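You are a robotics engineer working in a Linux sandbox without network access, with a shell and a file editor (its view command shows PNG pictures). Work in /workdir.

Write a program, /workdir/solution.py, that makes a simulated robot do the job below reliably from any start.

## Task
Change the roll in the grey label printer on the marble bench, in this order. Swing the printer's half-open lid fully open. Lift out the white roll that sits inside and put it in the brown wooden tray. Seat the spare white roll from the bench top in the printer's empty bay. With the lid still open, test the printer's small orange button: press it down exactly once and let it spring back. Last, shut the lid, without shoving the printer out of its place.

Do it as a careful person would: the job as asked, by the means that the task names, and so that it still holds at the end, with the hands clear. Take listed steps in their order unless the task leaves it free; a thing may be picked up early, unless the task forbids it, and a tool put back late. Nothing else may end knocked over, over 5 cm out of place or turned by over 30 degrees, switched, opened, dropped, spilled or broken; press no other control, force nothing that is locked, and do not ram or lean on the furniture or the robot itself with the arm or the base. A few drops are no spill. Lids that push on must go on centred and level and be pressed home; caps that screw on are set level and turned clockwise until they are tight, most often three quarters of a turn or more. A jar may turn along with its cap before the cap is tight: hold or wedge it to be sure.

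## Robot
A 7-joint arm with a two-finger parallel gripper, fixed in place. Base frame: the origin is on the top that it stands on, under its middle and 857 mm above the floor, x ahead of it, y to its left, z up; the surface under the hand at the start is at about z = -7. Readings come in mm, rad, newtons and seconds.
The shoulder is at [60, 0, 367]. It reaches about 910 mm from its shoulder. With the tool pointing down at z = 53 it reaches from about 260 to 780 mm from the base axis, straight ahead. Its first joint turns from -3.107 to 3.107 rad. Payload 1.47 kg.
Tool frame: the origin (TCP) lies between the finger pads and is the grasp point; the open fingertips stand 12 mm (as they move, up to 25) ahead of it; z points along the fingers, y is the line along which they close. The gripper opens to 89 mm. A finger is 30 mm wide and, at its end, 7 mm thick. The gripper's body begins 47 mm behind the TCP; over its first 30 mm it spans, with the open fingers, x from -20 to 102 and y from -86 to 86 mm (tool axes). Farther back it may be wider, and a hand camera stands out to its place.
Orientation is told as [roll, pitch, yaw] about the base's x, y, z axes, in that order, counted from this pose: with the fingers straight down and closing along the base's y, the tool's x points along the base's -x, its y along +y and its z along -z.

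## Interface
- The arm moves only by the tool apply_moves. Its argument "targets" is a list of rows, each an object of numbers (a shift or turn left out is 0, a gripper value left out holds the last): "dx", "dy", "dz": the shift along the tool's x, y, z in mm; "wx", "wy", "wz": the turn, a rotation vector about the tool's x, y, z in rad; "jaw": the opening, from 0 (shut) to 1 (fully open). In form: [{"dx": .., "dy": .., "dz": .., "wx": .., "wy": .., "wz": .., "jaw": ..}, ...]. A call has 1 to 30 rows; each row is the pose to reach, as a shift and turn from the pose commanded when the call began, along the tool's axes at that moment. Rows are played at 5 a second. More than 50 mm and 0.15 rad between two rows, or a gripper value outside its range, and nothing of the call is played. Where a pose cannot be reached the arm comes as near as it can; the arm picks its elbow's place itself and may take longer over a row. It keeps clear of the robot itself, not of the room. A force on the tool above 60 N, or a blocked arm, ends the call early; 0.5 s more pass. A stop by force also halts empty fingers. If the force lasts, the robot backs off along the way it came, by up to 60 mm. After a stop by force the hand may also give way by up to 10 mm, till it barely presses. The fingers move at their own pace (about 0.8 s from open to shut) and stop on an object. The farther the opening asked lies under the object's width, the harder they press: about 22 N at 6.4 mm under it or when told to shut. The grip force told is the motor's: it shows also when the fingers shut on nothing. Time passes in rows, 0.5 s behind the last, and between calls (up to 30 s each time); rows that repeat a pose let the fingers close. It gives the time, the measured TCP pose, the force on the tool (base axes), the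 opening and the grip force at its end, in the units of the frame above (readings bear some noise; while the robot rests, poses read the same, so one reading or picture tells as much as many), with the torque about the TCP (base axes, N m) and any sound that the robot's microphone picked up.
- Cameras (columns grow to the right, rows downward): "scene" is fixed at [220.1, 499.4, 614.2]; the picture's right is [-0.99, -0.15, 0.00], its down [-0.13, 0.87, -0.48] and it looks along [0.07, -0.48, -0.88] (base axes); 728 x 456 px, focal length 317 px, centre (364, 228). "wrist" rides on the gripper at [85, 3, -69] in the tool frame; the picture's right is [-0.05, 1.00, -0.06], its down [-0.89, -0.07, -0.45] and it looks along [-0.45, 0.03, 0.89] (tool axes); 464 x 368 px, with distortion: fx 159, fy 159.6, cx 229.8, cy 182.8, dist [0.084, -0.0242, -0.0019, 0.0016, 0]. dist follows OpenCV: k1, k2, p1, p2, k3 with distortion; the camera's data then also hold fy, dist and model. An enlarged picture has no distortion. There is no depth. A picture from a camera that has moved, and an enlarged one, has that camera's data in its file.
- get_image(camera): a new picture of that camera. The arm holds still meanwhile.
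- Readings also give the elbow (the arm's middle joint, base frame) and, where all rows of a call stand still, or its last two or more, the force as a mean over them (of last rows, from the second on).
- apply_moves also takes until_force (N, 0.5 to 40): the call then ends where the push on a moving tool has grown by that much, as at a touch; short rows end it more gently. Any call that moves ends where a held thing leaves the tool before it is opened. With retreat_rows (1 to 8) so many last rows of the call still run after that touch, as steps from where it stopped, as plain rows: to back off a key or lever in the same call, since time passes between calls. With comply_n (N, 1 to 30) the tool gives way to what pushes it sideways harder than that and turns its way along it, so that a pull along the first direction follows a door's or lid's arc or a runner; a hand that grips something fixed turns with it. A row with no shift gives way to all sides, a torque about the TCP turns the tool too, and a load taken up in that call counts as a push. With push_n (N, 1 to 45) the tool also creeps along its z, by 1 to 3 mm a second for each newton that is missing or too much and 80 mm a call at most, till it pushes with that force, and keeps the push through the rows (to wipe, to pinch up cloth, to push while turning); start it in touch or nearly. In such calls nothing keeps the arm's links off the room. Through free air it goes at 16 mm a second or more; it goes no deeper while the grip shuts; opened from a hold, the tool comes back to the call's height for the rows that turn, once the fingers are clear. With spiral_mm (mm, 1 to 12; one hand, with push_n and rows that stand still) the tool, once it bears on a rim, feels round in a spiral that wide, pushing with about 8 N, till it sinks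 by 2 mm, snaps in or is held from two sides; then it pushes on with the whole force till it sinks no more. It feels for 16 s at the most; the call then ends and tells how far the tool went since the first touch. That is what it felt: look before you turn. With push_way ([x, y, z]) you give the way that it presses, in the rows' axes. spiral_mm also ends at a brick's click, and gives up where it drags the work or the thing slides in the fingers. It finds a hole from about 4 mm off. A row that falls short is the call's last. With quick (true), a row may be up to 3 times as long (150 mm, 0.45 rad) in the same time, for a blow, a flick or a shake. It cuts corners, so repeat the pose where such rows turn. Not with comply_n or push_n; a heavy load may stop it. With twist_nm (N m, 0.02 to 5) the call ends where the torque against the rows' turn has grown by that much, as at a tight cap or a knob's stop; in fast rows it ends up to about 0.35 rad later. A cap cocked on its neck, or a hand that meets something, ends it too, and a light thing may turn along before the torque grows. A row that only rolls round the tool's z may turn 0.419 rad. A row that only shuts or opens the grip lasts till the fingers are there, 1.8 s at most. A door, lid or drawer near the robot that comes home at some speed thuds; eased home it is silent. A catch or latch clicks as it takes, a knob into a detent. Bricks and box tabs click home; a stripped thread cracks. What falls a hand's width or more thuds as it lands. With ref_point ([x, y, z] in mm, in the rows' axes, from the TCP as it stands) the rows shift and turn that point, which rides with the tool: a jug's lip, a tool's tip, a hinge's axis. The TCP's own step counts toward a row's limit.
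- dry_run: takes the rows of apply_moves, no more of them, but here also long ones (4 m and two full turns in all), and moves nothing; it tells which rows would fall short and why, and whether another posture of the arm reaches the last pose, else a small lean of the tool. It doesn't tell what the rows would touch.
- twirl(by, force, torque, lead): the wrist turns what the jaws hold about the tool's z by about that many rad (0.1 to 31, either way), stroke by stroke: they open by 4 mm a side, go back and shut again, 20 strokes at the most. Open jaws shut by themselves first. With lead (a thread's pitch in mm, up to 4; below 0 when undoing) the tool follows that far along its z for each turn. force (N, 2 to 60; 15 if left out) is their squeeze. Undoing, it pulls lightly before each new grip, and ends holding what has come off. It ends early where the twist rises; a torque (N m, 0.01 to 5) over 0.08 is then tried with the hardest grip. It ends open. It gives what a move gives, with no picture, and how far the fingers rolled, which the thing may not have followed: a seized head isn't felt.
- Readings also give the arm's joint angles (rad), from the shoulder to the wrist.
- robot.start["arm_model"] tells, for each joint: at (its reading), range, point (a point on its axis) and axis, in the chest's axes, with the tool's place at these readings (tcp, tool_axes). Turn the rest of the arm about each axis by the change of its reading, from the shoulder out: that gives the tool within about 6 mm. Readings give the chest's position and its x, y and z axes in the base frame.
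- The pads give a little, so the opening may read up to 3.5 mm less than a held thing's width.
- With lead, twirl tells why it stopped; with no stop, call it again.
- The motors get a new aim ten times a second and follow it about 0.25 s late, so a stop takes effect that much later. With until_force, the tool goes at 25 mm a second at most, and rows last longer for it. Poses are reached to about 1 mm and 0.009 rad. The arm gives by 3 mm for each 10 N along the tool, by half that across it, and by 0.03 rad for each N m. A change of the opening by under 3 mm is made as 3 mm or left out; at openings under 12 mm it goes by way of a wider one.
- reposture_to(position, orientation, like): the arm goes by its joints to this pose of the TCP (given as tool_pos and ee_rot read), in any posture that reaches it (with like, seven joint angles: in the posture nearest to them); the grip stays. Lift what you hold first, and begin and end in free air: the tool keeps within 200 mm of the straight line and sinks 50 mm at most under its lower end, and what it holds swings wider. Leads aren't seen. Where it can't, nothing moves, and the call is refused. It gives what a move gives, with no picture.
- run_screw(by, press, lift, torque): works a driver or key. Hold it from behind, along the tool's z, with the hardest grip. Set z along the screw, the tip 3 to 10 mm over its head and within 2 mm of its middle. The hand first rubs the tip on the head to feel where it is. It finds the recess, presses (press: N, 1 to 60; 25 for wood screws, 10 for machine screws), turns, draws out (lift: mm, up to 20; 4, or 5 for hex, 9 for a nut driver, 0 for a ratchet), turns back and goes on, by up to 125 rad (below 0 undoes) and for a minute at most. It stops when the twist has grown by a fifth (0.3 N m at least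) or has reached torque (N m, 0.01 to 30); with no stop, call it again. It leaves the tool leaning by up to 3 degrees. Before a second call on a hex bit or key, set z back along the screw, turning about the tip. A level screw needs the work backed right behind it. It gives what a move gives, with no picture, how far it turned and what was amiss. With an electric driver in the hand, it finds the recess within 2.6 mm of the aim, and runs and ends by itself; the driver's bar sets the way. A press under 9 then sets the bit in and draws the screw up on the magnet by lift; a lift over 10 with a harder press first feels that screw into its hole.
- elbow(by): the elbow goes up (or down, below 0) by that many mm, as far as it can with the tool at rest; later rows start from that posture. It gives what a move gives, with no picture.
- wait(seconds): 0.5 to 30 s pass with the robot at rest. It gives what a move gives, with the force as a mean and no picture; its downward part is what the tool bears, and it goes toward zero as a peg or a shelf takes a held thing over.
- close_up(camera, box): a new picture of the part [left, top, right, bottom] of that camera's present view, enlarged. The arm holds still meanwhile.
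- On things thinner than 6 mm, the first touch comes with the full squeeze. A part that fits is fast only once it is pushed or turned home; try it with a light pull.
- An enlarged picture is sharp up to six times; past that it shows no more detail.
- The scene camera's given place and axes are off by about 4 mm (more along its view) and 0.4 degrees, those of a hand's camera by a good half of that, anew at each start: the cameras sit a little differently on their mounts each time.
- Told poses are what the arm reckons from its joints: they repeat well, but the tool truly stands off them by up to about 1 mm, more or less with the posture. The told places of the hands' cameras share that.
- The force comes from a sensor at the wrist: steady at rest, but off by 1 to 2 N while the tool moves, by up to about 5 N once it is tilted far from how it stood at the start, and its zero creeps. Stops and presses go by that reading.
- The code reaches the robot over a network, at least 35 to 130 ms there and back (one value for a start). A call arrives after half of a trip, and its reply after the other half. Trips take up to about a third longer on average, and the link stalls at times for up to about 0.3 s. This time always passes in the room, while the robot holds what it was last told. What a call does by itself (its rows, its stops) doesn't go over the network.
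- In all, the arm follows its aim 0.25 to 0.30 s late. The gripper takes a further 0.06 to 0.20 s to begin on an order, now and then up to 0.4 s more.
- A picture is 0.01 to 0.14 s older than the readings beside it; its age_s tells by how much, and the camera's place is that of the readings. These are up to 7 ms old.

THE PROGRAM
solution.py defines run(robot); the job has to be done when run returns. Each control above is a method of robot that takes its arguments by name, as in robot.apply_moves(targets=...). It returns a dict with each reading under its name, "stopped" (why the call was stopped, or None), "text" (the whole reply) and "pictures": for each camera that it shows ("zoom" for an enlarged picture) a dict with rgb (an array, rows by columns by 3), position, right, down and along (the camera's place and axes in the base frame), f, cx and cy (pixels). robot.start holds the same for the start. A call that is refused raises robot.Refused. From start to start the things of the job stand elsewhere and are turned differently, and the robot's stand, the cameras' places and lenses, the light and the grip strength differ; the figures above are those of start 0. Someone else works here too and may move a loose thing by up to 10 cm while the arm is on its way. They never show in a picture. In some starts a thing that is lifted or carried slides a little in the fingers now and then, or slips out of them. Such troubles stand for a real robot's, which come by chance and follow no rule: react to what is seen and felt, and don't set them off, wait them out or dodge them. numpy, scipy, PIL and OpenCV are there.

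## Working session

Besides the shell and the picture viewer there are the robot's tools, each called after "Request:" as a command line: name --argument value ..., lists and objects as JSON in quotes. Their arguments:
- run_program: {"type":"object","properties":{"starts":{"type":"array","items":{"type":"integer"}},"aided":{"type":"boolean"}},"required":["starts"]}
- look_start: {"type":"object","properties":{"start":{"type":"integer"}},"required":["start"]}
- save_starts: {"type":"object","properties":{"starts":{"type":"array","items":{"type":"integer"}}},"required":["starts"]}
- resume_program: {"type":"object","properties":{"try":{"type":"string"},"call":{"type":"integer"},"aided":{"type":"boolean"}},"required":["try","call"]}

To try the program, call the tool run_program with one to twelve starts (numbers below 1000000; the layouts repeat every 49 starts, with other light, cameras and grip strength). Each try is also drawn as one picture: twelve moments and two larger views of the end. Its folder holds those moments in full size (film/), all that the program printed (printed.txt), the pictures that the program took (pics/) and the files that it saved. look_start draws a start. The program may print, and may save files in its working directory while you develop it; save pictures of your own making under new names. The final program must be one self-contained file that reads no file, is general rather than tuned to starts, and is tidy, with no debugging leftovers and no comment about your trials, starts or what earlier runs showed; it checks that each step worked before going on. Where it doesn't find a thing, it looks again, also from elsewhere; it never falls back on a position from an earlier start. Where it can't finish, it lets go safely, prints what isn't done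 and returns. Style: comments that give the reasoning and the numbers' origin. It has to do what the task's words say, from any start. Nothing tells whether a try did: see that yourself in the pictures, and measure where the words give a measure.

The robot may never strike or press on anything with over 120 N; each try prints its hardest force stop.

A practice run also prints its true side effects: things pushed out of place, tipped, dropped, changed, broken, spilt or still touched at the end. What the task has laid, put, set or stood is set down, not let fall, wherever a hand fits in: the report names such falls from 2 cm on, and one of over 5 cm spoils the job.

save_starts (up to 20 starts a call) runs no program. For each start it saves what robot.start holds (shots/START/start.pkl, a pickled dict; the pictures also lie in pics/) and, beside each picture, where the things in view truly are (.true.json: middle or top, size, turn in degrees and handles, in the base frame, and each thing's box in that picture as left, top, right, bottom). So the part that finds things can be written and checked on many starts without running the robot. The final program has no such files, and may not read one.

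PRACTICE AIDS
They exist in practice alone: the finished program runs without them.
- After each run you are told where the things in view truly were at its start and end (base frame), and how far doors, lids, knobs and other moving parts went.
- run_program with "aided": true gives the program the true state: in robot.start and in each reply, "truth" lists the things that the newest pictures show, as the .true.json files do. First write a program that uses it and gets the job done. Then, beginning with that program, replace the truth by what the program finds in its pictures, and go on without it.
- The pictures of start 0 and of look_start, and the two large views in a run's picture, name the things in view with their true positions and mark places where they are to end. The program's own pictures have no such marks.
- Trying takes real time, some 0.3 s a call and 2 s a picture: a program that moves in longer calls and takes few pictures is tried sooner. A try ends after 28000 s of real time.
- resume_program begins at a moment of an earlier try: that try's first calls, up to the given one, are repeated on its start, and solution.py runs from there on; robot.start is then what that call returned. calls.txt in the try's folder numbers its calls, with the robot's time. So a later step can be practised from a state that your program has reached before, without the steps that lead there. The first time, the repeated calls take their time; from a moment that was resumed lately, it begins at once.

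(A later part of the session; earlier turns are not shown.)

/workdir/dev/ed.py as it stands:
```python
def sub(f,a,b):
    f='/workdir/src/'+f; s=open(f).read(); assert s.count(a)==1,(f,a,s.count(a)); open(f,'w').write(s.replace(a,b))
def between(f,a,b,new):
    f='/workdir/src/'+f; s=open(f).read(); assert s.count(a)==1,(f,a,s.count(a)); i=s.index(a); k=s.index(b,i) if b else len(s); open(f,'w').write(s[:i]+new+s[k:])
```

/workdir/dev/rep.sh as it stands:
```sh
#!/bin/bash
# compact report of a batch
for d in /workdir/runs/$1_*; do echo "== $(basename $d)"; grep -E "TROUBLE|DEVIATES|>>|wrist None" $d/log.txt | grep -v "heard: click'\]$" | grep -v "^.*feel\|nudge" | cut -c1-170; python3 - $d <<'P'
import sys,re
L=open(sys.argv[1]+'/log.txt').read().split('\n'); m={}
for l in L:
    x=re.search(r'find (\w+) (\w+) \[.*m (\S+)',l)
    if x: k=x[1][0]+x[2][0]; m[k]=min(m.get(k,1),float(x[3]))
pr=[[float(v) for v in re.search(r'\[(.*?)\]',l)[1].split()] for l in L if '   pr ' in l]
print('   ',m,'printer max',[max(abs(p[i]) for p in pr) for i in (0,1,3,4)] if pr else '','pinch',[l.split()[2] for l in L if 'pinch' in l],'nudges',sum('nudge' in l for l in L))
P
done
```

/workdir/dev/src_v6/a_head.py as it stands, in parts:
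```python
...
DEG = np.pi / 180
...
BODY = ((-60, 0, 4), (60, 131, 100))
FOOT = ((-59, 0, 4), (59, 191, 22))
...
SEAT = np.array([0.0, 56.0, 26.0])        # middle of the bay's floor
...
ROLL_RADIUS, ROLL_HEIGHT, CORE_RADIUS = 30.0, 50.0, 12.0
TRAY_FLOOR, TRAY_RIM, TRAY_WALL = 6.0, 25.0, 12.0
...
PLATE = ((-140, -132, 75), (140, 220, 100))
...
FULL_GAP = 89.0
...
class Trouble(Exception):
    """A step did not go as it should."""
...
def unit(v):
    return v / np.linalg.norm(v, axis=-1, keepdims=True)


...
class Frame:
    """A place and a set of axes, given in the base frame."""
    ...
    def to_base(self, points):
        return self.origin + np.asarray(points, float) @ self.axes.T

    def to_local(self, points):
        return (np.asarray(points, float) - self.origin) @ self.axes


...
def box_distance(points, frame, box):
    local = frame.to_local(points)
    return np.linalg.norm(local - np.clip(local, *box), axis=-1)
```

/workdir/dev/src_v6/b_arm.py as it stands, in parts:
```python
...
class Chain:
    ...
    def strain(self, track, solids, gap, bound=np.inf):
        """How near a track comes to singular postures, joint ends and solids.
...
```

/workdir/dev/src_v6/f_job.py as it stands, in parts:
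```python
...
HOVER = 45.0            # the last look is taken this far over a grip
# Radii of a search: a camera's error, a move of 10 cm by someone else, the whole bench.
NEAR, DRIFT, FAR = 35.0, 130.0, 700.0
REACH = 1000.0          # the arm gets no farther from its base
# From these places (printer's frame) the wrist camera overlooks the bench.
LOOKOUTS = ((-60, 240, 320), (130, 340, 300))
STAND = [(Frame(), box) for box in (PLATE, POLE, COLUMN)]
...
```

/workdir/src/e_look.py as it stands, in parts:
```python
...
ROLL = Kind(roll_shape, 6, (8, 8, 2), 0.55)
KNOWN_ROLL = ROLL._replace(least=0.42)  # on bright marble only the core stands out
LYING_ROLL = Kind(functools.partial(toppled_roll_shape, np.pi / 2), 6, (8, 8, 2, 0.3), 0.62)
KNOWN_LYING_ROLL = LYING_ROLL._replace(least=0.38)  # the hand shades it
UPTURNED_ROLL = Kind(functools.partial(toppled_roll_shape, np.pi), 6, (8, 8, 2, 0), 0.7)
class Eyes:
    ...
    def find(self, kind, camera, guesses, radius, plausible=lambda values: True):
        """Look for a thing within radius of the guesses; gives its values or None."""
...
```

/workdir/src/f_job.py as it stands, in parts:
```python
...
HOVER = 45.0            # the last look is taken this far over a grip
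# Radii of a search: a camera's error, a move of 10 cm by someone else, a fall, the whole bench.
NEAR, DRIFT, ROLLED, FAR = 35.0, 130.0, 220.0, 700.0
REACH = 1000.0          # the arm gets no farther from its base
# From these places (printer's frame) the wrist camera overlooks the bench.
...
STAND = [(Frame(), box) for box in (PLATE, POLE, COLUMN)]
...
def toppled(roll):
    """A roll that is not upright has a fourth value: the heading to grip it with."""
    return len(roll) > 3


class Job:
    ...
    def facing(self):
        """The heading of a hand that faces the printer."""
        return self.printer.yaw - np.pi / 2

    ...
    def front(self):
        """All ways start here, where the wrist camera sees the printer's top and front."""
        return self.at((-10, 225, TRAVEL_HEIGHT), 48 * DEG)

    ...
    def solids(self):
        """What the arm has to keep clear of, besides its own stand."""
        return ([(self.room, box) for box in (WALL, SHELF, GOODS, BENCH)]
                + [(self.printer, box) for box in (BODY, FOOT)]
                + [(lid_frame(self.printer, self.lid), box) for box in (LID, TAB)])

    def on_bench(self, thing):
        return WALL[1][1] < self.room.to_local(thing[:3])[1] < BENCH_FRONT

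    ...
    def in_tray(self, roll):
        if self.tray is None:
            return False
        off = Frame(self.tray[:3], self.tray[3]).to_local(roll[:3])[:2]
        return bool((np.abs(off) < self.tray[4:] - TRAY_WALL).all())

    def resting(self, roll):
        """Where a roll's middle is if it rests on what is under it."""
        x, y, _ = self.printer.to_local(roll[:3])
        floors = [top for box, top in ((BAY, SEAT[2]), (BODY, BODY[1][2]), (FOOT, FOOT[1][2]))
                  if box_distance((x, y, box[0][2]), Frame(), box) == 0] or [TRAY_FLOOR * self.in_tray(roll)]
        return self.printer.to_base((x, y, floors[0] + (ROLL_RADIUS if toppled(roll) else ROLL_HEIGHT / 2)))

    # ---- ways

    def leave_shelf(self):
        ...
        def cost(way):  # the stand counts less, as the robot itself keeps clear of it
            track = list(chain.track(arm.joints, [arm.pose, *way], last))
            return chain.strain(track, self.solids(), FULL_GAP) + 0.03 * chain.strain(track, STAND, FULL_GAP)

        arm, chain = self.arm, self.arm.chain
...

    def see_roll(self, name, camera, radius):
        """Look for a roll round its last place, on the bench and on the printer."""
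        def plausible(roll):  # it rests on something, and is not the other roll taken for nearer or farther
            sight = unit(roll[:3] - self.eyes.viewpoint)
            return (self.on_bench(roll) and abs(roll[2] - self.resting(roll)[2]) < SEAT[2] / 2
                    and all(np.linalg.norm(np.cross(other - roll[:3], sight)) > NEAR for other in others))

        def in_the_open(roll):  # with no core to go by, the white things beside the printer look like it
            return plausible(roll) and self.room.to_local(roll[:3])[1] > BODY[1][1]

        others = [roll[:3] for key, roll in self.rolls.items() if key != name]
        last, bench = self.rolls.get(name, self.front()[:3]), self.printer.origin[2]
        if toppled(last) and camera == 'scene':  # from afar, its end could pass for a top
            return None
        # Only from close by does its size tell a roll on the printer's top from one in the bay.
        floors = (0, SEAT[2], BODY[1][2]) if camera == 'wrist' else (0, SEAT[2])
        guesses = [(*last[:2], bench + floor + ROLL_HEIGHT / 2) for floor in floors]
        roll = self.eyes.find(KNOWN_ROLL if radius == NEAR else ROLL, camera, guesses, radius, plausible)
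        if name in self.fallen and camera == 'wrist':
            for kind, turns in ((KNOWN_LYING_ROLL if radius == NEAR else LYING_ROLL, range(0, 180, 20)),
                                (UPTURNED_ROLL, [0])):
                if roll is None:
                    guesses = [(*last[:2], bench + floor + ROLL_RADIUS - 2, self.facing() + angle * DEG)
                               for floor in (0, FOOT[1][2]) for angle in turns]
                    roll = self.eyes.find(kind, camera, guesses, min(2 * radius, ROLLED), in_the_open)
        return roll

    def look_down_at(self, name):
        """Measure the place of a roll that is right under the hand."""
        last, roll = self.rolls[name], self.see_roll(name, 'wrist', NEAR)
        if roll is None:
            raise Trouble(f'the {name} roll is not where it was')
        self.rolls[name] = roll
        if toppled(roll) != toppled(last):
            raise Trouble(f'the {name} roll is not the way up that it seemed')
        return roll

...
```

View /workdir/pics/end14.png

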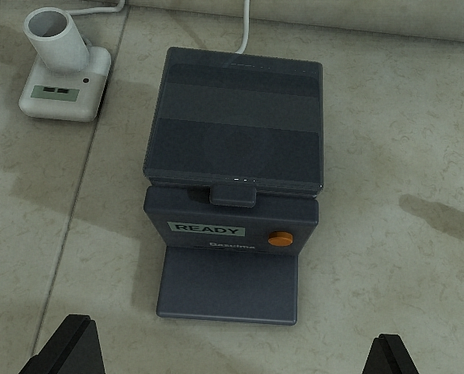

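```bash
cd /workdir/dev && python3 - <<'E'
from ed import *
between('f_job.py', "    def see_roll(self, name, camera, radius):", "    def look_down_at(self, name):", '''    def could_be(self, name, roll):
        """Whether what is seen rests on something, and is not the other roll in the same line of sight."""
        sight = unit(roll[:3] - self.eyes.viewpoint)
        others = [other[:3] for key, other in self.rolls.items() if key != name]
        return (self.on_bench(roll) and abs(roll[2] - self.resting(roll)[2]) < SEAT[2] / 2
                and all(np.linalg.norm(np.cross(other - roll[:3], sight)) > NEAR for other in others))

    def see_roll(self, name, camera, radius):
        """Look for a roll round its last place, on the bench and on the printer."""
        last, fell = self.rolls.get(name, self.front()[:3]), name in self.fallen
        if toppled(last) and camera == 'scene':  # from afar, its end could pass for a top
            return None
        upright = KNOWN_ROLL if radius == NEAR else ROLL
        lying = KNOWN_LYING_ROLL if radius == NEAR and toppled(last) else LYING_ROLL
        radius += BOUNCE * fell
        # Only from close by does its size tell a roll on the printer's top from one in the bay.
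        floors = (0, SEAT[2], BODY[1][2]) if camera == 'wrist' else (0, SEAT[2])
        guesses = [(*last[:2], self.printer.origin[2] + floor + ROLL_HEIGHT / 2) for floor in floors]
        roll = self.eyes.find(upright, camera, guesses, radius, functools.partial(self.could_be, name))
        if roll is None and fell and camera == 'wrist':
            return self.see_toppled_roll(name, lying, min(radius, ROLLED))
        return roll

    def see_toppled_roll(self, name, lying, radius):
        """Look for a fallen roll on its side or upside down, on the bench and on the printer's foot."""
        def in_the_open(roll):  # with no core to go by, the white things beside the printer look like it
            return self.could_be(name, roll) and self.room.to_local(roll[:3])[1] > BODY[1][1]

        (x, y), z = self.rolls[name][:2], self.printer.origin[2] + ROLL_RADIUS - 2
        for kind, turns in ((lying, range(0, 180, 20)), (UPTURNED_ROLL, [0])):
            guesses = [(x, y, z + floor, self.facing() + angle * DEG)
                       for floor in (0, FOOT[1][2]) for angle in turns]
            roll = self.eyes.find(kind, 'wrist', guesses, radius, in_the_open)
            if roll is not None:
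                return roll
        return None

''')
sub('f_job.py', '''# Radii of a search: a camera's error, a move of 10 cm by someone else, a fall, the whole bench.
NEAR, DRIFT, ROLLED, FAR = 35.0, 130.0, 220.0, 700.0
''', '''# Radii of a search: a camera's error, a move of 10 cm by someone else, the whole bench.
NEAR, DRIFT, FAR = 35.0, 130.0, 700.0
BOUNCE = 35.0           # added for a roll that has fallen
ROLLED = 220.0          # farther off, a roll on its side can't be told from the bottles
''')
sub('f_job.py', '''                  if box_distance((x, y, box[0][2]), Frame(), box) == 0] or [TRAY_FLOOR * self.in_tray(roll)]
        return self.printer.to_base((x, y, floors[0] + (ROLL_RADIUS if toppled(roll) else ROLL_HEIGHT / 2)))
''', '''                  if box_distance((x, y, box[0][2]), Frame(), box) == 0]
        floor = floors[0] if floors else TRAY_FLOOR * self.in_tray(roll)
        return self.printer.to_base((x, y, floor + (ROLL_RADIUS if toppled(roll) else ROLL_HEIGHT / 2)))
''')
sub('f_job.py', '''            return chain.strain(track, self.solids(), FULL_GAP) + 0.03 * chain.strain(track, STAND, FULL_GAP)
''', '''            room, stand = (chain.strain(track, solids, FULL_GAP) for solids in (self.solids(), STAND))
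            return room + 0.03 * stand
''')
E
cd /workdir; awk 'length>108 {print FILENAME": "FNR": "$0}' src/[a-f]_*.py
```

```text
src/f_job.py: 300:                     if box_distance((*(roll[:2] + out[:2]), PLATE[0][2]), Frame(), PLATE) > ROLL_RADIUS + 15:
```

```bash
cd /workdir/dev && python3 - <<'E'
from ed import *
sub('f_job.py', '''                    if box_distance((*(roll[:2] + out[:2]), PLATE[0][2]), Frame(), PLATE) > ROLL_RADIUS + 15:
''', '''                    lifted = np.r_[roll[:2] + out[:2], PLATE[0][2]]
                    if box_distance(lifted, Frame(), PLATE) > ROLL_RADIUS + 15:
''')
sub('f_job.py', '''        if roll is None:
            raise Trouble(f'the {name} roll is not where it was')
        self.rolls[name] = roll
        if toppled(roll) != toppled(last):
            raise Trouble(f'the {name} roll is not the way up that it seemed')
        return roll
''', '''        if roll is None:
            raise Trouble(f'the {name} roll is not where it was')
        self.rolls[name] = roll
        if toppled(roll) != toppled(last) or np.linalg.norm(roll[:2] - last[:2]) > NEAR:
            raise Trouble(f'the {name} roll is not as it seemed from afar')
        return roll
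''')
E
cd /workdir; bash build.sh debug; awk 'length>108 {print FILENAME": "FNR": "$0}' src/[a-f]_*.py; cat dev/drop_test.py; grep -l "held thing left" runs/*/printed.txt | sed 's/.*_start//; s/\/.*//' | sort -n | uniq | tr '\n' ' '
```

```text
def run(robot):
    job=Job(robot); arm=job.arm
    job.find_printer(); job.open_lid()
    job.rolls['old']=job.printer.to_base(SEAT + UP * ROLL_HEIGHT / 2); job.find_roll('spare')
    job.tray = job.search('tray', job.see_tray, [REACH])
    def fetch(): job.fetch('old',lambda r:False)
    rng=np.random.default_rng(int(abs(robot.start['tool_pos'][0])*10))
    for k in range(4):
        if not job.attempt(fetch,5): print('FAILED'); break
        y=rng.choice([rng.uniform(132,160),rng.uniform(190,218)],p=[.25,.75]); f=(y-56)/(212-56)
        pose=job.at((0,y,158),(33+15*f)*DEG,LEANING.middle)
        arm.move(pose); arm.set_gap(70); robot.wait(seconds=2); _nl(job)
        job.go_front(); D['tag']='drop'; job.eyes.wide('wrist'); arm.rest()
        LOG('DROP',round(y),[(t['tilt'],job.printer.to_local(t['centre'])) for t in D['truth'] if t['name']=='label roll' and np.linalg.norm(np.array(t['centre'])-job.rolls['spare'])>25])
        job.check_printer()
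    else: job.attempt(job.remove_roll)
8 14 16 22 38 68 100 155 213 
```

Request:
run_program --starts '[213,8,16,155,198,203,209,216,222,230]' --aided true

```text
start 213: the program ran to its end; ended at 324 s after 303 calls; force stops 0; side effects: none; picture: runs/045_start213/film.png
truly, at the start (base frame, mm): label printer lid middle [648.0, 122.0, 141.0], turned to 51.3 degrees (shut 0.0, open 105.0); label roll middle [629.0, 139.0, 42.0], turned -131.0 degrees; amenity tray top [587.0, 577.0, -3.0], turned 52.0 degrees; label roll middle [333.0, 339.0, 16.0], turned 56.0 degrees; print button middle [546.0, 163.0, 66.0], slid to -0.0 (shut 0.0, open 3.0)
truly, at the end (base frame, mm): label printer lid middle [632.0, 141.0, 99.0], turned to -0.0 degrees (shut 0.0, open 105.0); label roll middle [588.0, 578.0, 22.0], turned -80.0 degrees; amenity tray top [587.0, 577.0, -3.0], turned 52.0 degrees; print button middle [550.0, 163.0, 66.0], slid to -0.0 (shut 0.0, open 3.0); label printer middle [602.0, 166.0, 41.0], turned -130.0 degrees; wrapped jasmine soap middle [354.0, 7.0, 0.0], turned 69.0 degrees; label printer cord middle [758.0, 53.0, 37.0]; toothbrush charger middle [838.0, 215.0, 21.0], turned -131.0 degrees; amenity tray middle [587.0, 577.0, 3.0], turned 52.0 degrees; label printer plug middle [822.0, -17.0, 161.0], turned -131.0 degrees; spares drawer middle [310.0, 271.0, -188.0], slid to 0.0 (shut 0.0, open 336.0); steriliser box start button middle [858.0, 403.0, 25.0], slid to -0.0 (shut 0.0, open 3.0); mini shampoo bottle middle [377.0, -138.0, 33.0], turned 162.0 degrees; toothbrush charger plug middle [927.0, 104.0, 161.0], turned -131.0 degrees
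truly, parts that move: label printer lid turns from 0 (shut) to 105 (open) degrees: 51.3 at the start, -0 to 105 on the way, -0 at the end; print button slides from 0 (shut) to 3 (open) mm: -0 at the start, -0 to 3 on the way, -0 at the end; spares drawer slides from 0 (shut) to 336 (open) mm: 0 at the start, 0 to 0 on the way, 0 at the end; steriliser box start button slides from 0 (shut) to 3 (open) mm: -0 at the start, -0 to -0 on the way, -0 at the end; steriliser box lid turns from 0 (shut) to 105 (open) degrees: -0 at the start, -0 to -0 on the way, -0 at the end; battery drawer slides from 0 (shut) to 336 (open) mm: 0 at the start, 0 to 0 on the way, 0 at the end
remove_roll: stopped in row 7: the held thing left the tool; the commanded pose is now the measured one
seat_spare: stopped in row 5: the held thing left the tool; the commanded pose is now the measured one
seat_spare: stopped in row 5: the held thing left the tool; the commanded pose is now the measured one
The roll is changed, the button tested and the lid shut.

start 8: the program ran to its end; ended at 241 s after 204 calls; force stops 0; side effects: none; picture: runs/045_start8/film.png
truly, at the start (base frame, mm): label printer lid middle [588.0, 22.0, 148.0], turned to 53.1 degrees (shut 0.0, open 105.0); label roll middle [571.0, 42.0, 48.0], turned -139.0 degrees; amenity tray top [590.0, 513.0, 2.0], turned -160.0 degrees; label roll middle [345.0, 34.0, 22.0], turned 131.0 degrees; print button middle [492.0, 77.0, 72.0], slid to -0.0 (shut 0.0, open 3.0); toothpaste tube middle [523.0, -171.0, 537.0], turned -158.0 degrees; toothpaste tube middle [474.0, -215.0, 537.0], turned -138.0 degrees; toothpaste tube middle [566.0, -216.0, 537.0], turned -151.0 degrees; toothpaste tube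 middle [510.0, -260.0, 537.0], turned -136.0 degrees; mini lotion bottle middle [794.0, 71.0, 519.0], turned -163.0 degrees; label printer plug middle [741.0, -139.0, 167.0], turned -139.0 degrees; label printer middle [545.0, 72.0, 47.0], turned -139.0 degrees; mini lotion bottle middle [841.0, 17.0, 519.0], turned -142.0 degrees; label printer cord middle [684.0, -62.0, 43.0]; mini lotion bottle middle [840.0, 107.0, 519.0], turned -138.0 degrees; toothbrush charger plug middle [862.0, -34.0, 167.0], turned -139.0 degrees
truly, at the end (base frame, mm): label printer lid middle [570.0, 40.0, 105.0], turned to -0.0 degrees (shut 0.0, open 105.0); label roll middle [587.0, 512.0, 27.0], turned -106.0 degrees; print button middle [493.0, 76.0, 72.0], slid to -0.0 (shut 0.0, open 3.0); label printer middle [545.0, 70.0, 47.0], turned -140.0 degrees; label printer cord middle [684.0, -64.0, 43.0]; toothbrush charger middle [789.0, 88.0, 27.0], turned -139.0 degrees; wrapped jasmine soap middle [204.0, -74.0, 5.0], turned -145.0 degrees; label printer plug middle [741.0, -139.0, 167.0], turned -139.0 degrees; spares drawer middle [274.0, 216.0, -183.0], slid to 0.0 (shut 0.0, open 336.0); amenity tray middle [591.0, 513.0, 9.0], turned -160.0 degrees; steriliser box start button middle [835.0, 272.0, 31.0], slid to -0.0 (shut 0.0, open 3.0); mini shampoo bottle middle [242.0, -190.0, 39.0], turned -130.0 degrees; toothbrush charger plug middle [862.0, -34.0, 167.0], turned -139.0 degrees
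truly, parts that move: label printer lid turns from 0 (shut) to 105 (open) degrees: 53.1 at the start, -0 to 105 on the way, -0 at the end; print button slides from 0 (shut) to 3 (open) mm: -0 at the start, -0 to 3 on the way, -0 at the end; spares drawer slides from 0 (shut) to 336 (open) mm: 0 at the start, 0 to 0 on the way, 0 at the end; steriliser box start button slides from 0 (shut) to 3 (open) mm: -0 at the start, -0 to -0 on the way, -0 at the end; steriliser box lid turns from 0 (shut) to 105 (open) degrees: -0 at the start, -0 to -0 on the way, -0 at the end; battery drawer slides from 0 (shut) to 336 (open) mm: 0 at the start, 0 to 0 on the way, 0 at the end; battery charger contact cover turns from 0 (shut) to 105 (open) degrees: -0 at the start, -0 to -0 on the way, -0 at the end
The roll is changed, the button tested and the lid shut.

start 16: the program ran to its end; ended at 234 s after 197 calls; force stops 0; side effects: none; picture: runs/045_start16/film.png
truly, at the start (base frame, mm): label printer lid middle [584.0, 51.0, 139.0], turned to 38.2 degrees (shut 0.0, open 105.0); label roll middle [575.0, 62.0, 48.0], turned -141.0 degrees; amenity tray top [594.0, 555.0, 3.0], turned -76.0 degrees; label roll middle [217.0, 197.0, 22.0], turned -2.0 degrees; print button middle [498.0, 101.0, 72.0], slid to -0.0 (shut 0.0, open 3.0)
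truly, at the end (base frame, mm): label printer lid middle [579.0, 63.0, 105.0], turned to -0.0 degrees (shut 0.0, open 105.0); label roll middle [593.0, 556.0, 28.0], turned -84.0 degrees; amenity tray top [595.0, 555.0, 3.0], turned -76.0 degrees; print button middle [502.0, 101.0, 72.0], slid to -0.0 (shut 0.0, open 3.0); label printer middle [554.0, 93.0, 47.0], turned -141.0 degrees; label printer cord middle [687.0, -46.0, 43.0]; mini shampoo bottle middle [308.0, -122.0, 37.0], turned -138.0 degrees; toothbrush charger middle [795.0, 100.0, 27.0], turned -141.0 degrees; label printer plug middle [738.0, -125.0, 167.0], turned -141.0 degrees; spares drawer middle [285.0, 248.0, -182.0], slid to 0.0 (shut 0.0, open 336.0); steriliser box start button middle [847.0, 282.0, 31.0], slid to -0.0 (shut 0.0, open 3.0); wrapped jasmine soap middle [178.0, -67.0, 7.0], turned -105.0 degrees; amenity tray middle [595.0, 555.0, 9.0], turned -76.0 degrees; toothbrush charger plug middle [863.0, -25.0, 167.0], turned -141.0 degrees
truly, parts that move: label printer lid turns from 0 (shut) to 105 (open) degrees: 38.2 at the start, -0 to 105 on the way, -0 at the end; print button slides from 0 (shut) to 3 (open) mm: -0 at the start, -0 to 3 on the way, -0 at the end; spares drawer slides from 0 (shut) to 336 (open) mm: 0 at the start, 0 to 0 on the way, 0 at the end; steriliser box start button slides from 0 (shut) to 3 (open) mm: -0 at the start, -0 to -0 on the way, -0 at the end; steriliser box lid turns from 0 (shut) to 105 (open) degrees: -0 at the start, -0 to -0 on the way, -0 at the end; battery drawer slides from 0 (shut) to 336 (open) mm: 0 at the start, 0 to 0 on the way, 0 at the end
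The roll is changed, the button tested and the lid shut.

start 155: the program ran to its end; ended at 259 s after 223 calls; force stops 0; side effects: none; picture: runs/045_start155/film.png
truly, at the start (base frame, mm): label printer lid middle [588.0, 22.0, 148.0], turned to 53.1 degrees (shut 0.0, open 105.0); label roll middle [571.0, 42.0, 48.0], turned -139.0 degrees; amenity tray top [590.0, 513.0, 2.0], turned -160.0 degrees; label roll middle [345.0, 34.0, 22.0], turned 131.0 degrees; print button middle [492.0, 77.0, 72.0], slid to -0.0 (shut 0.0, open 3.0); label printer middle [545.0, 72.0, 47.0], turned -139.0 degrees; wrapped jasmine soap middle [204.0, -74.0, 5.0], turned -145.0 degrees; label printer plug middle [741.0, -139.0, 167.0], turned -139.0 degrees; label printer cord middle [684.0, -62.0, 43.0]
truly, at the end (base frame, mm): label printer lid middle [570.0, 42.0, 105.0], turned to -0.0 degrees (shut 0.0, open 105.0); label roll middle [589.0, 512.0, 27.0], turned -106.0 degrees; print button middle [493.0, 79.0, 72.0], slid to -0.0 (shut 0.0, open 3.0); label printer middle [546.0, 72.0, 47.0], turned -140.0 degrees; label printer cord middle [684.0, -63.0, 43.0]; toothbrush charger middle [789.0, 88.0, 27.0], turned -139.0 degrees; wrapped jasmine soap middle [204.0, -74.0, 5.0], turned -145.0 degrees; label printer plug middle [741.0, -139.0, 167.0], turned -139.0 degrees; amenity tray middle [590.0, 513.0, 9.0], turned -160.0 degrees; spares drawer middle [274.0, 216.0, -183.0], slid to 0.0 (shut 0.0, open 336.0); steriliser box start button middle [835.0, 272.0, 31.0], slid to -0.0 (shut 0.0, open 3.0); mini shampoo bottle middle [242.0, -190.0, 39.0], turned -130.0 degrees; toothbrush charger plug middle [862.0, -34.0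, 167.0], turned -139.0 degrees
truly, parts that move: label printer lid turns from 0 (shut) to 105 (open) degrees: 53.1 at the start, -0 to 104.9 on the way, -0 at the end; print button slides from 0 (shut) to 3 (open) mm: -0 at the start, -0 to 3 on the way, -0 at the end; spares drawer slides from 0 (shut) to 336 (open) mm: 0 at the start, 0 to 0 on the way, 0 at the end; steriliser box start button slides from 0 (shut) to 3 (open) mm: -0 at the start, -0 to -0 on the way, -0 at the end; steriliser box lid turns from 0 (shut) to 105 (open) degrees: -0 at the start, -0 to -0 on the way, -0 at the end; battery drawer slides from 0 (shut) to 336 (open) mm: 0 at the start, 0 to 0 on the way, 0 at the end; battery charger contact cover turns from 0 (shut) to 105 (open) degrees: -0 at the start, -0 to -0 on the way, -0 at the end; battery tester test button slides from 0 (shut) to 3 (open) mm: -0 at the start, -0 to -0 on the way, -0 at the end
seat_spare: the spare roll is not where it was
The roll is changed, the button tested and the lid shut.

start 198: the program ran to its end; ended at 223 s after 197 calls; force stops 0; side effects: none; picture: runs/045_start198/film.png
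truly, at the start (base frame, mm): label printer lid middle [565.0, 68.0, 143.0], turned to 41.6 degrees (shut 0.0, open 105.0); label roll middle [553.0, 81.0, 50.0], turned -137.0 degrees; amenity tray top [461.0, 428.0, 5.0], turned -101.0 degrees; label roll middle [195.0, 260.0, 24.0], turned -11.0 degrees; print button middle [474.0, 114.0, 74.0], slid to -0.0 (shut 0.0, open 3.0); toothpaste tube middle [512.0, -133.0, 539.0], turned -156.0 degrees; toothpaste tube middle [465.0, -179.0, 539.0], turned -136.0 degrees; toothpaste tube middle [503.0, -222.0, 539.0], turned -134.0 degrees; toothpaste tube middle [557.0, -177.0, 539.0], turned -149.0 degrees; hand cream tube middle [360.0, -273.0, 539.0], turned -141.0 degrees; hand cream tube middle [404.0, -318.0, 539.0], turned -120.0 degrees; hand cream tube middle [353.0, -365.0, 539.0], turned -152.0 degrees; mini shampoo bottle middle [310.0, -124.0, 40.0], turned -179.0 degrees; hand cream tube middle [260.0, -367.0, 539.0], turned -153.0 degrees; hand cream tube middle [304.0, -413.0, 539.0], turned -124.0 degrees; label printer middle [526.0, 110.0, 49.0], turned -137.0 degrees
truly, at the end (base frame, mm): label printer lid middle [555.0, 81.0, 107.0], turned to -0.0 degrees (shut 0.0, open 105.0); label roll middle [457.0, 429.0, 30.0], turned -109.0 degrees; amenity tray top [461.0, 428.0, 5.0], turned -101.0 degrees; print button middle [476.0, 113.0, 74.0], slid to -0.0 (shut 0.0, open 3.0); label printer middle [529.0, 109.0, 49.0], turned -137.0 degrees; amenity tray middle [461.0, 428.0, 11.0], turned -101.0 degrees; wrapped jasmine soap middle [215.0, 30.0, 7.0], turned -163.0 degrees; label printer cord middle [672.0, -19.0, 45.0]; mini shampoo bottle middle [310.0, -124.0, 40.0], turned -179.0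 degrees; toothbrush charger middle [770.0, 135.0, 29.0], turned -137.0 degrees; label printer plug middle [729.0, -94.0, 169.0], turned -137.0 degrees; spares drawer middle [251.0, 245.0, -181.0], slid to 0.0 (shut 0.0, open 336.0); steriliser box start button middle [809.0, 320.0, 33.0], slid to -0.0 (shut 0.0, open 3.0); toothbrush charger plug middle [847.0, 15.0, 169.0], turned -137.0 degrees
truly, parts that move: label printer lid turns from 0 (shut) to 105 (open) degrees: 41.6 at the start, -0 to 105 on the way, -0 at the end; print button slides from 0 (shut) to 3 (open) mm: -0 at the start, -0 to 3 on the way, -0 at the end; steriliser box start button slides from 0 (shut) to 3 (open) mm: -0 at the start, -0 to -0 on the way, -0 at the end; spares drawer slides from 0 (shut) to 336 (open) mm: 0 at the start, 0 to 0 on the way, 0 at the end; battery drawer slides from 0 (shut) to 336 (open) mm: 0 at the start, 0 to 0 on the way, 0 at the end
The roll is changed, the button tested and the lid shut.

start 203: the program ran to its end; ended at 254 s after 227 calls; force stops 0; side effects: none; picture: runs/045_start203/film.png
truly, at the start (base frame, mm): label printer lid middle [607.0, 62.0, 146.0], turned to 45.0 degrees (shut 0.0, open 105.0); label roll middle [593.0, 76.0, 50.0], turned -137.0 degrees; amenity tray top [489.0, 363.0, 5.0], turned 5.0 degrees; label roll middle [370.0, 26.0, 24.0], turned 133.0 degrees; print button middle [513.0, 109.0, 74.0], slid to -0.0 (shut 0.0, open 3.0)
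truly, at the end (base frame, mm): label printer lid middle [595.0, 78.0, 107.0], turned to -0.0 degrees (shut 0.0, open 105.0); label roll middle [489.0, 364.0, 30.0], turned -109.0 degrees; amenity tray top [489.0, 363.0, 5.0], turned 5.0 degrees; print button middle [515.0, 109.0, 74.0], slid to -0.0 (shut 0.0, open 3.0); label printer middle [568.0, 106.0, 49.0], turned -136.0 degrees; amenity tray middle [489.0, 363.0, 12.0], turned 5.0 degrees; label printer cord middle [712.0, -22.0, 46.0]; wrapped jasmine soap middle [236.0, -52.0, 8.0], turned -154.0 degrees; toothbrush charger middle [809.0, 131.0, 29.0], turned -137.0 degrees; mini shampoo bottle middle [301.0, -135.0, 38.0], turned -121.0 degrees; label printer plug middle [770.0, -98.0, 169.0], turned -137.0 degrees; spares drawer middle [289.0, 239.0, -180.0], slid to 0.0 (shut 0.0, open 336.0); steriliser box start button middle [848.0, 317.0, 33.0], slid to -0.0 (shut 0.0, open 3.0); toothbrush charger plug middle [887.0, 12.0, 169.0], turned -137.0 degrees
truly, parts that move: label printer lid turns from 0 (shut) to 105 (open) degrees: 45 at the start, -0 to 105 on the way, -0 at the end; print button slides from 0 (shut) to 3 (open) mm: -0 at the start, -0 to 3 on the way, -0 at the end; spares drawer slides from 0 (shut) to 336 (open) mm: 0 at the start, 0 to 0 on the way, 0 at the end; steriliser box start button slides from 0 (shut) to 3 (open) mm: -0 at the start, -0 to -0 on the way, -0 at the end; steriliser box lid turns from 0 (shut) to 105 (open) degrees: -0 at the start, -0 to -0 on the way, -0 at the end; battery drawer slides from 0 (shut) to 336 (open) mm: 0 at the start, 0 to 0 on the way, 0 at the end; battery charger contact cover turns from 0 (shut) to 105 (open) degrees: -0 at the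 start, -0 to -0 on the way, -0 at the end
seat_spare: the spare roll is not where it was
The roll is changed, the button tested and the lid shut.

start 209: the program ran to its end; ended at 236 s after 199 calls; force stops 0; side effects: none; picture: runs/045_start209/film.png
truly, at the start (base frame, mm): label printer lid middle [608.0, 199.0, 142.0], turned to 42.8 degrees (shut 0.0, open 105.0); label roll middle [594.0, 210.0, 48.0], turned -129.0 degrees; amenity tray top [537.0, 614.0, 3.0], turned -130.0 degrees; label roll middle [295.0, 458.0, 22.0], turned -71.0 degrees; print button middle [511.0, 232.0, 72.0], slid to -0.0 (shut 0.0, open 3.0)
truly, at the end (base frame, mm): label printer lid middle [595.0, 211.0, 105.0], turned to -0.0 degrees (shut 0.0, open 105.0); label roll middle [535.0, 613.0, 28.0], turned -78.0 degrees; amenity tray top [537.0, 614.0, 3.0], turned -130.0 degrees; print button middle [512.0, 231.0, 72.0], slid to -0.0 (shut 0.0, open 3.0); label printer middle [564.0, 235.0, 47.0], turned -129.0 degrees; label printer cord middle [725.0, 127.0, 44.0]; amenity tray middle [537.0, 614.0, 10.0], turned -130.0 degrees; wrapped jasmine soap middle [243.0, 67.0, 6.0], turned -114.0 degrees; toothbrush charger middle [801.0, 293.0, 27.0], turned -129.0 degrees; mini shampoo bottle middle [383.0, -43.0, 36.0], turned 161.0 degrees; label printer plug middle [792.0, 61.0, 167.0], turned -129.0 degrees; spares drawer middle [272.0, 332.0, -182.0], slid to 0.0 (shut 0.0, open 336.0); steriliser box start button middle [816.0, 481.0, 31.0], slid to -0.0 (shut 0.0, open 3.0); toothbrush charger plug middle [894.0, 184.0, 167.0], turned -129.0 degrees
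truly, parts that move: label printer lid turns from 0 (shut) to 105 (open) degrees: 42.8 at the start, -0 to 105 on the way, -0 at the end; print button slides from 0 (shut) to 3 (open) mm: -0 at the start, -0 to 3 on the way, -0 at the end; spares drawer slides from 0 (shut) to 336 (open) mm: 0 at the start, 0 to 0 on the way, 0 at the end; steriliser box start button slides from 0 (shut) to 3 (open) mm: -0 at the start, -0 to -0 on the way, -0 at the end; battery drawer slides from 0 (shut) to 336 (open) mm: 0 at the start, 0 to 0 on the way, 0 at the end; steriliser box lid turns from 0 (shut) to 105 (open) degrees: -0 at the start, -0 to -0 on the way, -0 at the end
The roll is changed, the button tested and the lid shut.

start 216: the program ran to its end; ended at 265 s after 240 calls; force stops 0; side effects: none; picture: runs/045_start216/film.png
truly, at the start (base frame, mm): label printer lid middle [613.0, 72.0, 139.0], turned to 39.8 degrees (shut 0.0, open 105.0); label roll middle [602.0, 84.0, 47.0], turned -137.0 degrees; amenity tray top [418.0, 368.0, 2.0], turned 173.0 degrees; label roll middle [344.0, 112.0, 21.0], turned 67.0 degrees; toothpaste tube middle [560.0, -130.0, 532.0], turned -157.0 degrees; toothpaste tube middle [460.0, -225.0, 532.0], turned -125.0 degrees; toothpaste tube middle [605.0, -174.0, 532.0], turned -149.0 degrees; hand cream tube middle [407.0, -270.0, 532.0], turned -141.0 degrees; toothpaste tube middle [503.0, -267.0, 532.0], turned -136.0 degrees; hand cream tube middle [450.0, -314.0, 532.0], turned -120.0 degrees; hand cream tube middle [399.0, -361.0, 532.0], turned -152.0 degrees; hand cream tube middle [306.0, -363.0, 532.0], turned -153.0 degrees; mini shampoo bottle middle [364.0, -104.0, 38.0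], turned -136.0 degrees; hand cream tube middle [350.0, -409.0, 532.0], turned -124.0 degrees; wrapped jasmine soap middle [325.0, -22.0, 4.0], turned 97.0 degrees; mini lotion bottle middle [824.0, 120.0, 518.0], turned -162.0 degrees
truly, at the end (base frame, mm): label printer lid middle [603.0, 84.0, 104.0], turned to -0.0 degrees (shut 0.0, open 105.0); label roll middle [417.0, 368.0, 27.0], turned -103.0 degrees; print button middle [525.0, 118.0, 71.0], slid to -0.0 (shut 0.0, open 3.0); label printer middle [578.0, 113.0, 46.0], turned -138.0 degrees; amenity tray middle [418.0, 368.0, 9.0], turned 173.0 degrees; wrapped jasmine soap middle [325.0, -22.0, 4.0], turned 97.0 degrees; label printer cord middle [719.0, -18.0, 42.0]; mini shampoo bottle middle [364.0, -104.0, 38.0], turned -136.0 degrees; toothbrush charger middle [818.0, 136.0, 26.0], turned -137.0 degrees; label printer plug middle [777.0, -92.0, 166.0], turned -137.0 degrees; spares drawer middle [300.0, 250.0, -184.0], slid to 0.0 (shut 0.0, open 336.0); steriliser box start button middle [859.0, 322.0, 30.0], slid to -0.0 (shut 0.0, open 3.0); toothbrush charger plug middle [895.0, 16.0, 166.0], turned -137.0 degrees
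truly, parts that move: label printer lid turns from 0 (shut) to 105 (open) degrees: 39.8 at the start, -0 to 105 on the way, -0 at the end; print button slides from 0 (shut) to 3 (open) mm: -0 at the start, -0 to 3 on the way, -0 at the end; spares drawer slides from 0 (shut) to 336 (open) mm: 0 at the start, 0 to 0 on the way, 0 at the end; steriliser box start button slides from 0 (shut) to 3 (open) mm: -0 at the start, -0 to -0 on the way, -0 at the end; steriliser box lid turns from 0 (shut) to 105 (open) degrees: -0 at the start, -0 to -0 on the way, -0 at the end; battery drawer slides from 0 (shut) to 336 (open) mm: 0 at the start, 0 to 0 on the way, 0 at the end; battery charger contact cover turns from 0 (shut) to 105 (open) degrees: -0 at the start, -0 to -0 on the way, -0 at the end; battery tester test button slides from 0 (shut) to 3 (open) mm: -0 at the start, -0 to -0 on the way, -0 at the end
seat_spare: the spare roll is not where it was
The roll is changed, the button tested and the lid shut.

start 222: the program ran to its end; ended at 351 s after 290 calls; force stops 0; side effects: none; picture: runs/045_start222/film.png
truly, at the start (base frame, mm): label printer lid middle [585.0, 202.0, 140.0], turned to 37.2 degrees (shut 0.0, open 105.0); label roll middle [575.0, 211.0, 49.0], turned -130.0 degrees; amenity tray top [363.0, 427.0, 4.0], turned 70.0 degrees; label roll middle [192.0, 290.0, 23.0], turned 81.0 degrees; print button middle [491.0, 234.0, 73.0], slid to -0.0 (shut 0.0, open 3.0); amenity tray middle [363.0, 427.0, 10.0], turned 70.0 degrees
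truly, at the end (base frame, mm): label printer lid middle [577.0, 212.0, 107.0], turned to -0.0 degrees (shut 0.0, open 105.0); label roll middle [363.0, 428.0, 29.0], turned -95.0 degrees; amenity tray top [363.0, 427.0, 4.0], turned 70.0 degrees; print button middle [495.0, 235.0, 73.0], slid to -0.0 (shut 0.0, open 3.0); label printer middle [547.0, 238.0, 48.0], turned -131.0 degrees; amenity tray middle [363.0, 427.0, 10.0], turned 70.0 degrees; wrapped jasmine soap middle [299.0, 69.0, 7.0], turned -111.0 degrees; label printer cord middle [705.0, 126.0, 45.0]; toothbrush charger middle [783.0, 291.0, 29.0], turned -130.0 degrees; label printer plug middle [771.0, 59.0, 168.0], turned -130.0 degrees; spares drawer middle [254.0, 337.0, -181.0], slid to 0.0 (shut 0.0, open 336.0); steriliser box start button middle [799.0, 480.0, 33.0], slid to -0.0 (shut 0.0, open 3.0); comb middle [757.0, 540.0, 1.0], turned -134.0 degrees; mini shampoo bottle middle [294.0, -68.0, 38.0], turned -101.0 degrees; toothbrush charger plug middle [874.0, 181.0, 168.0], turned -130.0 degrees
truly, parts that move: label printer lid turns from 0 (shut) to 105 (open) degrees: 37.2 at the start, -0 to 105 on the way, -0 at the end; print button slides from 0 (shut) to 3 (open) mm: -0 at the start, -0 to 3 on the way, -0 at the end; spares drawer slides from 0 (shut) to 336 (open) mm: 0 at the start, 0 to 0 on the way, 0 at the end; steriliser box start button slides from 0 (shut) to 3 (open) mm: -0 at the start, -0 to -0 on the way, -0 at the end; steriliser box lid turns from 0 (shut) to 105 (open) degrees: -0 at the start, -0 to -0 on the way, -0 at the end; travel drawer slides from 0 (shut) to 336 (open) mm: 0 at the start, 0 to 0 on the way, 0 at the end
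seat_spare: the spare roll is not where it was
The roll is changed, the button tested and the lid shut.

start 230: the program ran to its end; ended at 239 s after 201 calls; force stops 0; side effects: none; picture: runs/045_start230/film.png
truly, at the start (base frame, mm): label printer lid middle [173.0, -525.0, 143.0], turned to 52.3 degrees (shut 0.0, open 105.0); label roll middle [189.0, -505.0, 43.0], turned 141.0 degrees; amenity tray top [748.0, -438.0, -1.0], turned -41.0 degrees; label roll middle [218.0, -58.0, 17.0], turned -91.0 degrees; label printer bay top [189.0, -505.0, 18.0], turned 141.0 degrees; print button middle [210.0, -421.0, 67.0], slid to -0.0 (shut 0.0, open 3.0); toothpaste tube middle [-28.0, -496.0, 532.0], turned 122.0 degrees; mini lotion bottle middle [259.0, -720.0, 513.0], turned 117.0 degrees; toothpaste tube middle [-81.0, -456.0, 532.0], turned 142.0 degrees
truly, at the end (base frame, mm): label printer lid middle [191.0, -506.0, 101.0], turned to -0.0 degrees (shut 0.0, open 105.0); label roll middle [715.0, -416.0, 24.0], turned -138.0 degrees; print button middle [210.0, -423.0, 67.0], slid to -0.0 (shut 0.0, open 3.0); label printer middle [215.0, -475.0, 42.0], turned 142.0 degrees; label printer cord middle [109.0, -637.0, 39.0]; toothbrush charger middle [274.0, -711.0, 23.0], turned 141.0 degrees; wrapped jasmine soap middle [-12.0, -173.0, 1.0], turned 128.0 degrees; mini shampoo bottle middle [-71.0, -272.0, 33.0], turned 87.0 degrees; label printer plug middle [42.0, -705.0, 162.0], turned 141.0 degrees; spares drawer middle [307.0, -181.0, -187.0], slid to 0.0 (shut 0.0, open 336.0); steriliser box start button middle [463.0, -723.0, 27.0], slid to -0.0 (shut 0.0, open 3.0); comb middle [517.0, -681.0, -5.0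], turned 142.0 degrees; toothbrush charger plug middle [167.0, -805.0, 162.0], turned 141.0 degrees
truly, parts that move: label printer lid turns from 0 (shut) to 105 (open) degrees: 52.3 at the start, -0 to 105 on the way, -0 at the end; print button slides from 0 (shut) to 3 (open) mm: -0 at the start, -0 to 3 on the way, -0 at the end; spares drawer slides from 0 (shut) to 336 (open) mm: 0 at the start, 0 to 0 on the way, 0 at the end; steriliser box start button slides from 0 (shut) to 3 (open) mm: -0 at the start, -0 to -0 on the way, -0 at the end; steriliser box lid turns from 0 (shut) to 105 (open) degrees: -0 at the start, -0 to -0 on the way, -0 at the end; battery drawer slides from 0 (shut) to 336 (open) mm: 0 at the start, 0 to 0 on the way, 0 at the end; travel drawer slides from 0 (shut) to 336 (open) mm: 0 at the start, 0 to 0 on the way, 0 at the end
The roll is changed, the button tested and the lid shut.
```

```bash
cd /workdir; bash dev/rep.sh 045 | cut -c1-220; bash dev/rep.sh 044 | grep -v "^==" | grep "printer max" | cut -c1-200
```

```text
== 045_start155
110.2 find roll wrist None m 0.10 err  2s
110.2 TROUBLE the spare roll is not where it was [-168.4  202.9  101.5] [ 0.9  0.1 -0.5  2.7 -1.   0.6  2.7]
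124.3 find roll wrist None m 0.10 err  2s
    {'ps': 0.92, 'pw': 0.88, 'rs': 0.68, 'ts': 0.84, 'rw': 0.95, 'tw': 0.67, 'bw': 0.99} printer max [2.1, 0.9, 1.2, 104.9] pinch ['29.1'] nudges 7
== 045_start16
    {'ps': 0.73, 'pw': 0.83, 'rs': 0.93, 'ts': 0.88, 'rw': 0.89, 'tw': 0.7, 'bw': 0.99} printer max [3.9, 3.1, 0.4, 105.0] pinch ['29.2'] nudges 8
== 045_start198
    {'ps': 0.87, 'pw': 0.81, 'rs': 0.94, 'ts': 0.78, 'rw': 0.9, 'tw': 0.72, 'bw': 0.97} printer max [1.5, 2.8, 0.4, 105.0] pinch ['29.1'] nudges 7
== 045_start203
107.9 find roll wrist None m 0.08 err  2s
107.9 TROUBLE the spare roll is not where it was [-203.3  183.2  103.1] [ 0.8  0.1 -0.4  2.7 -1.   0.6  2.6]
122.5 find roll wrist None m 0.06 err  2s
    {'ps': 0.9, 'pw': 0.79, 'rs': 0.93, 'ts': 0.94, 'rw': 0.95, 'tw': 0.8, 'bw': 0.85} printer max [2.2, 2.8, 0.8, 105.0] pinch ['29.2'] nudges 7
== 045_start209
    {'ps': 0.88, 'pw': 0.79, 'rs': 0.95, 'ts': 0.77, 'rw': 0.94, 'tw': 0.73, 'bw': 0.96} printer max [0.6, 1.4, 0.8, 105.0] pinch ['29.2'] nudges 7
== 045_start213
 80.3    >> ['heard: thud', 'stopped in row 7: the held thing left the tool; the commanded pose is now the measured one']
 80.3 TROUBLE stopped in row 7: the held thing left the tool; the commanded pose is now the measured one [187.8 324.9 190.4] [ 0.9  0.6 -0.1  1.8 -1.   0.5  1.6]
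151.1    >> ['stopped in row 5: the held thing left the tool; the commanded pose is now the measured one']
151.1 TROUBLE stopped in row 5: the held thing left the tool; the commanded pose is now the measured one [-42.5 416.3 150.6] [ 1.2  0.2 -0.2  2.5 -1.1  0.6  2.2]
177.3    >> ['heard: thud', 'stopped in row 5: the held thing left the tool; the commanded pose is now the measured one']
177.3 TROUBLE stopped in row 5: the held thing left the tool; the commanded pose is now the measured one [-20.6 284.1 190.5] [ 1.1  0.3 -0.3  2.3 -1.1  0.8  2.3]
    {'ps': 0.9, 'pw': 0.78, 'rs': 0.93, 'ts': 0.95, 'rw': 0.7, 'tw': 0.77, 'bw': 0.96} printer max [5.5, 3.2, 0.8, 105.0] pinch ['29.1'] nudges 13
== 045_start216
110.5 find roll wrist None m 0.07 err  2s
110.5 TROUBLE the spare roll is not where it was [-171.6  266.2  101.9] [ 1.   0.2 -0.3  2.7 -1.   0.6  2.6]
123.5 find roll wrist None m 0.08 err  2s
    {'ps': 0.81, 'pw': 0.81, 'rs': 0.93, 'ts': 0.85, 'rw': 0.93, 'tw': 0.75, 'bw': 0.98} printer max [1.4, 2.1, 0.8, 105.0] pinch ['29.2'] nudges 13
== 045_start222
116.3 find roll wrist None m 0.10 err  2s
116.3 TROUBLE the spare roll is not where it was [-188.7  407.2  101.9] [ 1.6  0.2 -0.1  2.5 -0.7  0.8  2.7]
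130.9 find roll wrist None m 0.00 err  2s
184.2 find roll wrist None m 0.07 err  2s
189.2 find roll wrist None m 0.00 err  2s
195.1 find roll wrist None m 0.16 err  2s
    {'ps': 0.81, 'pw': 0.75, 'rs': 0.84, 'ts': 0.87, 'rw': 0.9, 'tw': 0.73, 'bw': 0.91} printer max [1.9, 2.3, 0.4, 105.0] pinch ['29.3'] nudges 11
== 045_start230
    {'ps': 0.84, 'pw': 0.77, 'rs': 0.75, 'ts': 0.87, 'rw': 0.97, 'tw': 0.64, 'bw': 0.97} printer max [2.8, 1.6, 0.8, 105.0] pinch ['29.1'] nudges 8
== 045_start8
    {'ps': 0.93, 'pw': 0.8, 'rs': 0.94, 'ts': 0.92, 'rw': 0.91, 'tw': 0.69, 'bw': 0.96} printer max [2.7, 1.6, 0.4, 105.0] pinch ['28.9'] nudges 7
    {'ps': 0.93, 'pw': 0.8, 'rs': 0.51, 'ts': 0.54, 'rw': 0.94, 'tw': 0.72, 'bw': 0.99} printer max [3.0, 5.6, 1.2, 105.0] pinch ['28.8'] nudges 11
    {'ps': 0.89, 'pw': 0.84, 'rs': 0.91, 'ts': 0.76, 'rw': 0.77, 'tw': 0.74, 'bw': 0.99} printer max [0.1, 1.4, 0.8, 105.0] pinch ['29.3'] nudges 10
    {'ps': 0.86, 'pw': 0.8, 'rs': 0.91, 'ts': 0.87, 'rw': 0.93, 'tw': 0.73, 'bw': 0.99} printer max [0.8, 1.4, 0.4, 105.0] pinch ['29.1'] nudges 7
    {'ps': 0.7, 'pw': 0.79, 'rw': 0.94, 'ts': 0.73, 'rs': 0.75, 'tw': 0.8, 'bw': 0.99} printer max [0.8, 2.8, 0.4, 105.0] pinch ['29.2'] nudges 7
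    {'ps': 0.8, 'pw': 0.79, 'rs': 0.94, 'ts': 0.79, 'rw': 0.93, 'tw': 0.7, 'bw': 0.75} printer max [5.8, 5.5, 0.8, 105.0] pinch ['29.2'] nudges 13
    {'ps': 0.89, 'pw': 0.76, 'rs': 0.92, 'ts': 0.96, 'rw': 0.71, 'lw': 0.53, 'tw': 0.72, 'bw': 0.96} printer max [3.4, 3.8, 0.8, 105.0] pinch ['29.1'] nudges 13
    {'ps': 0.95, 'pw': 0.77, 'rs': 0.78, 'ts': 0.98, 'rw': 0.77, 'tw': 0.74, 'bw': 0.96} printer max [0.7, 2.2, 0.8, 105.0] pinch ['29.2'] nudges 7
    {'ps': 0.93, 'pw': 0.8, 'rs': 0.96, 'ts': 0.91, 'rw': 0.94, 'tw': 0.8, 'bw': 0.98} printer max [1.3, 2.9, 0.4, 105.0] pinch ['29.2'] nudges 7
    {'ps': 0.78, 'pw': 0.83, 'rs': 0.74, 'ts': 0.94, 'rw': 0.92, 'tw': 0.79, 'bw': 0.97} printer max [1.5, 2.0, 0.8, 104.6] pinch ['29.2'] nudges 6
    {'ps': 0.94, 'pw': 0.78, 'rs': 0.86, 'ts': 0.91, 'rw': 0.82, 'tw': 0.77, 'bw': 0.94} printer max [2.3, 2.8, 1.2, 105.0] pinch ['29.2'] nudges 8
    {'ps': 0.93, 'pw': 0.75, 'rs': 0.61, 'ts': 0.91, 'rw': 0.9, 'tw': 0.68, 'bw': 0.91} printer max [1.3, 1.5, 0.0, 105.0] pinch ['29.2'] nudges 8
    {'ps': 0.93, 'pw': 0.8, 'rs': 0.92, 'ts': 0.94, 'rw': 0.91, 'tw': 0.71, 'bw': 0.98} printer max [2.1, 0.7, 0.4, 105.0] pinch ['29.1'] nudges 8
```

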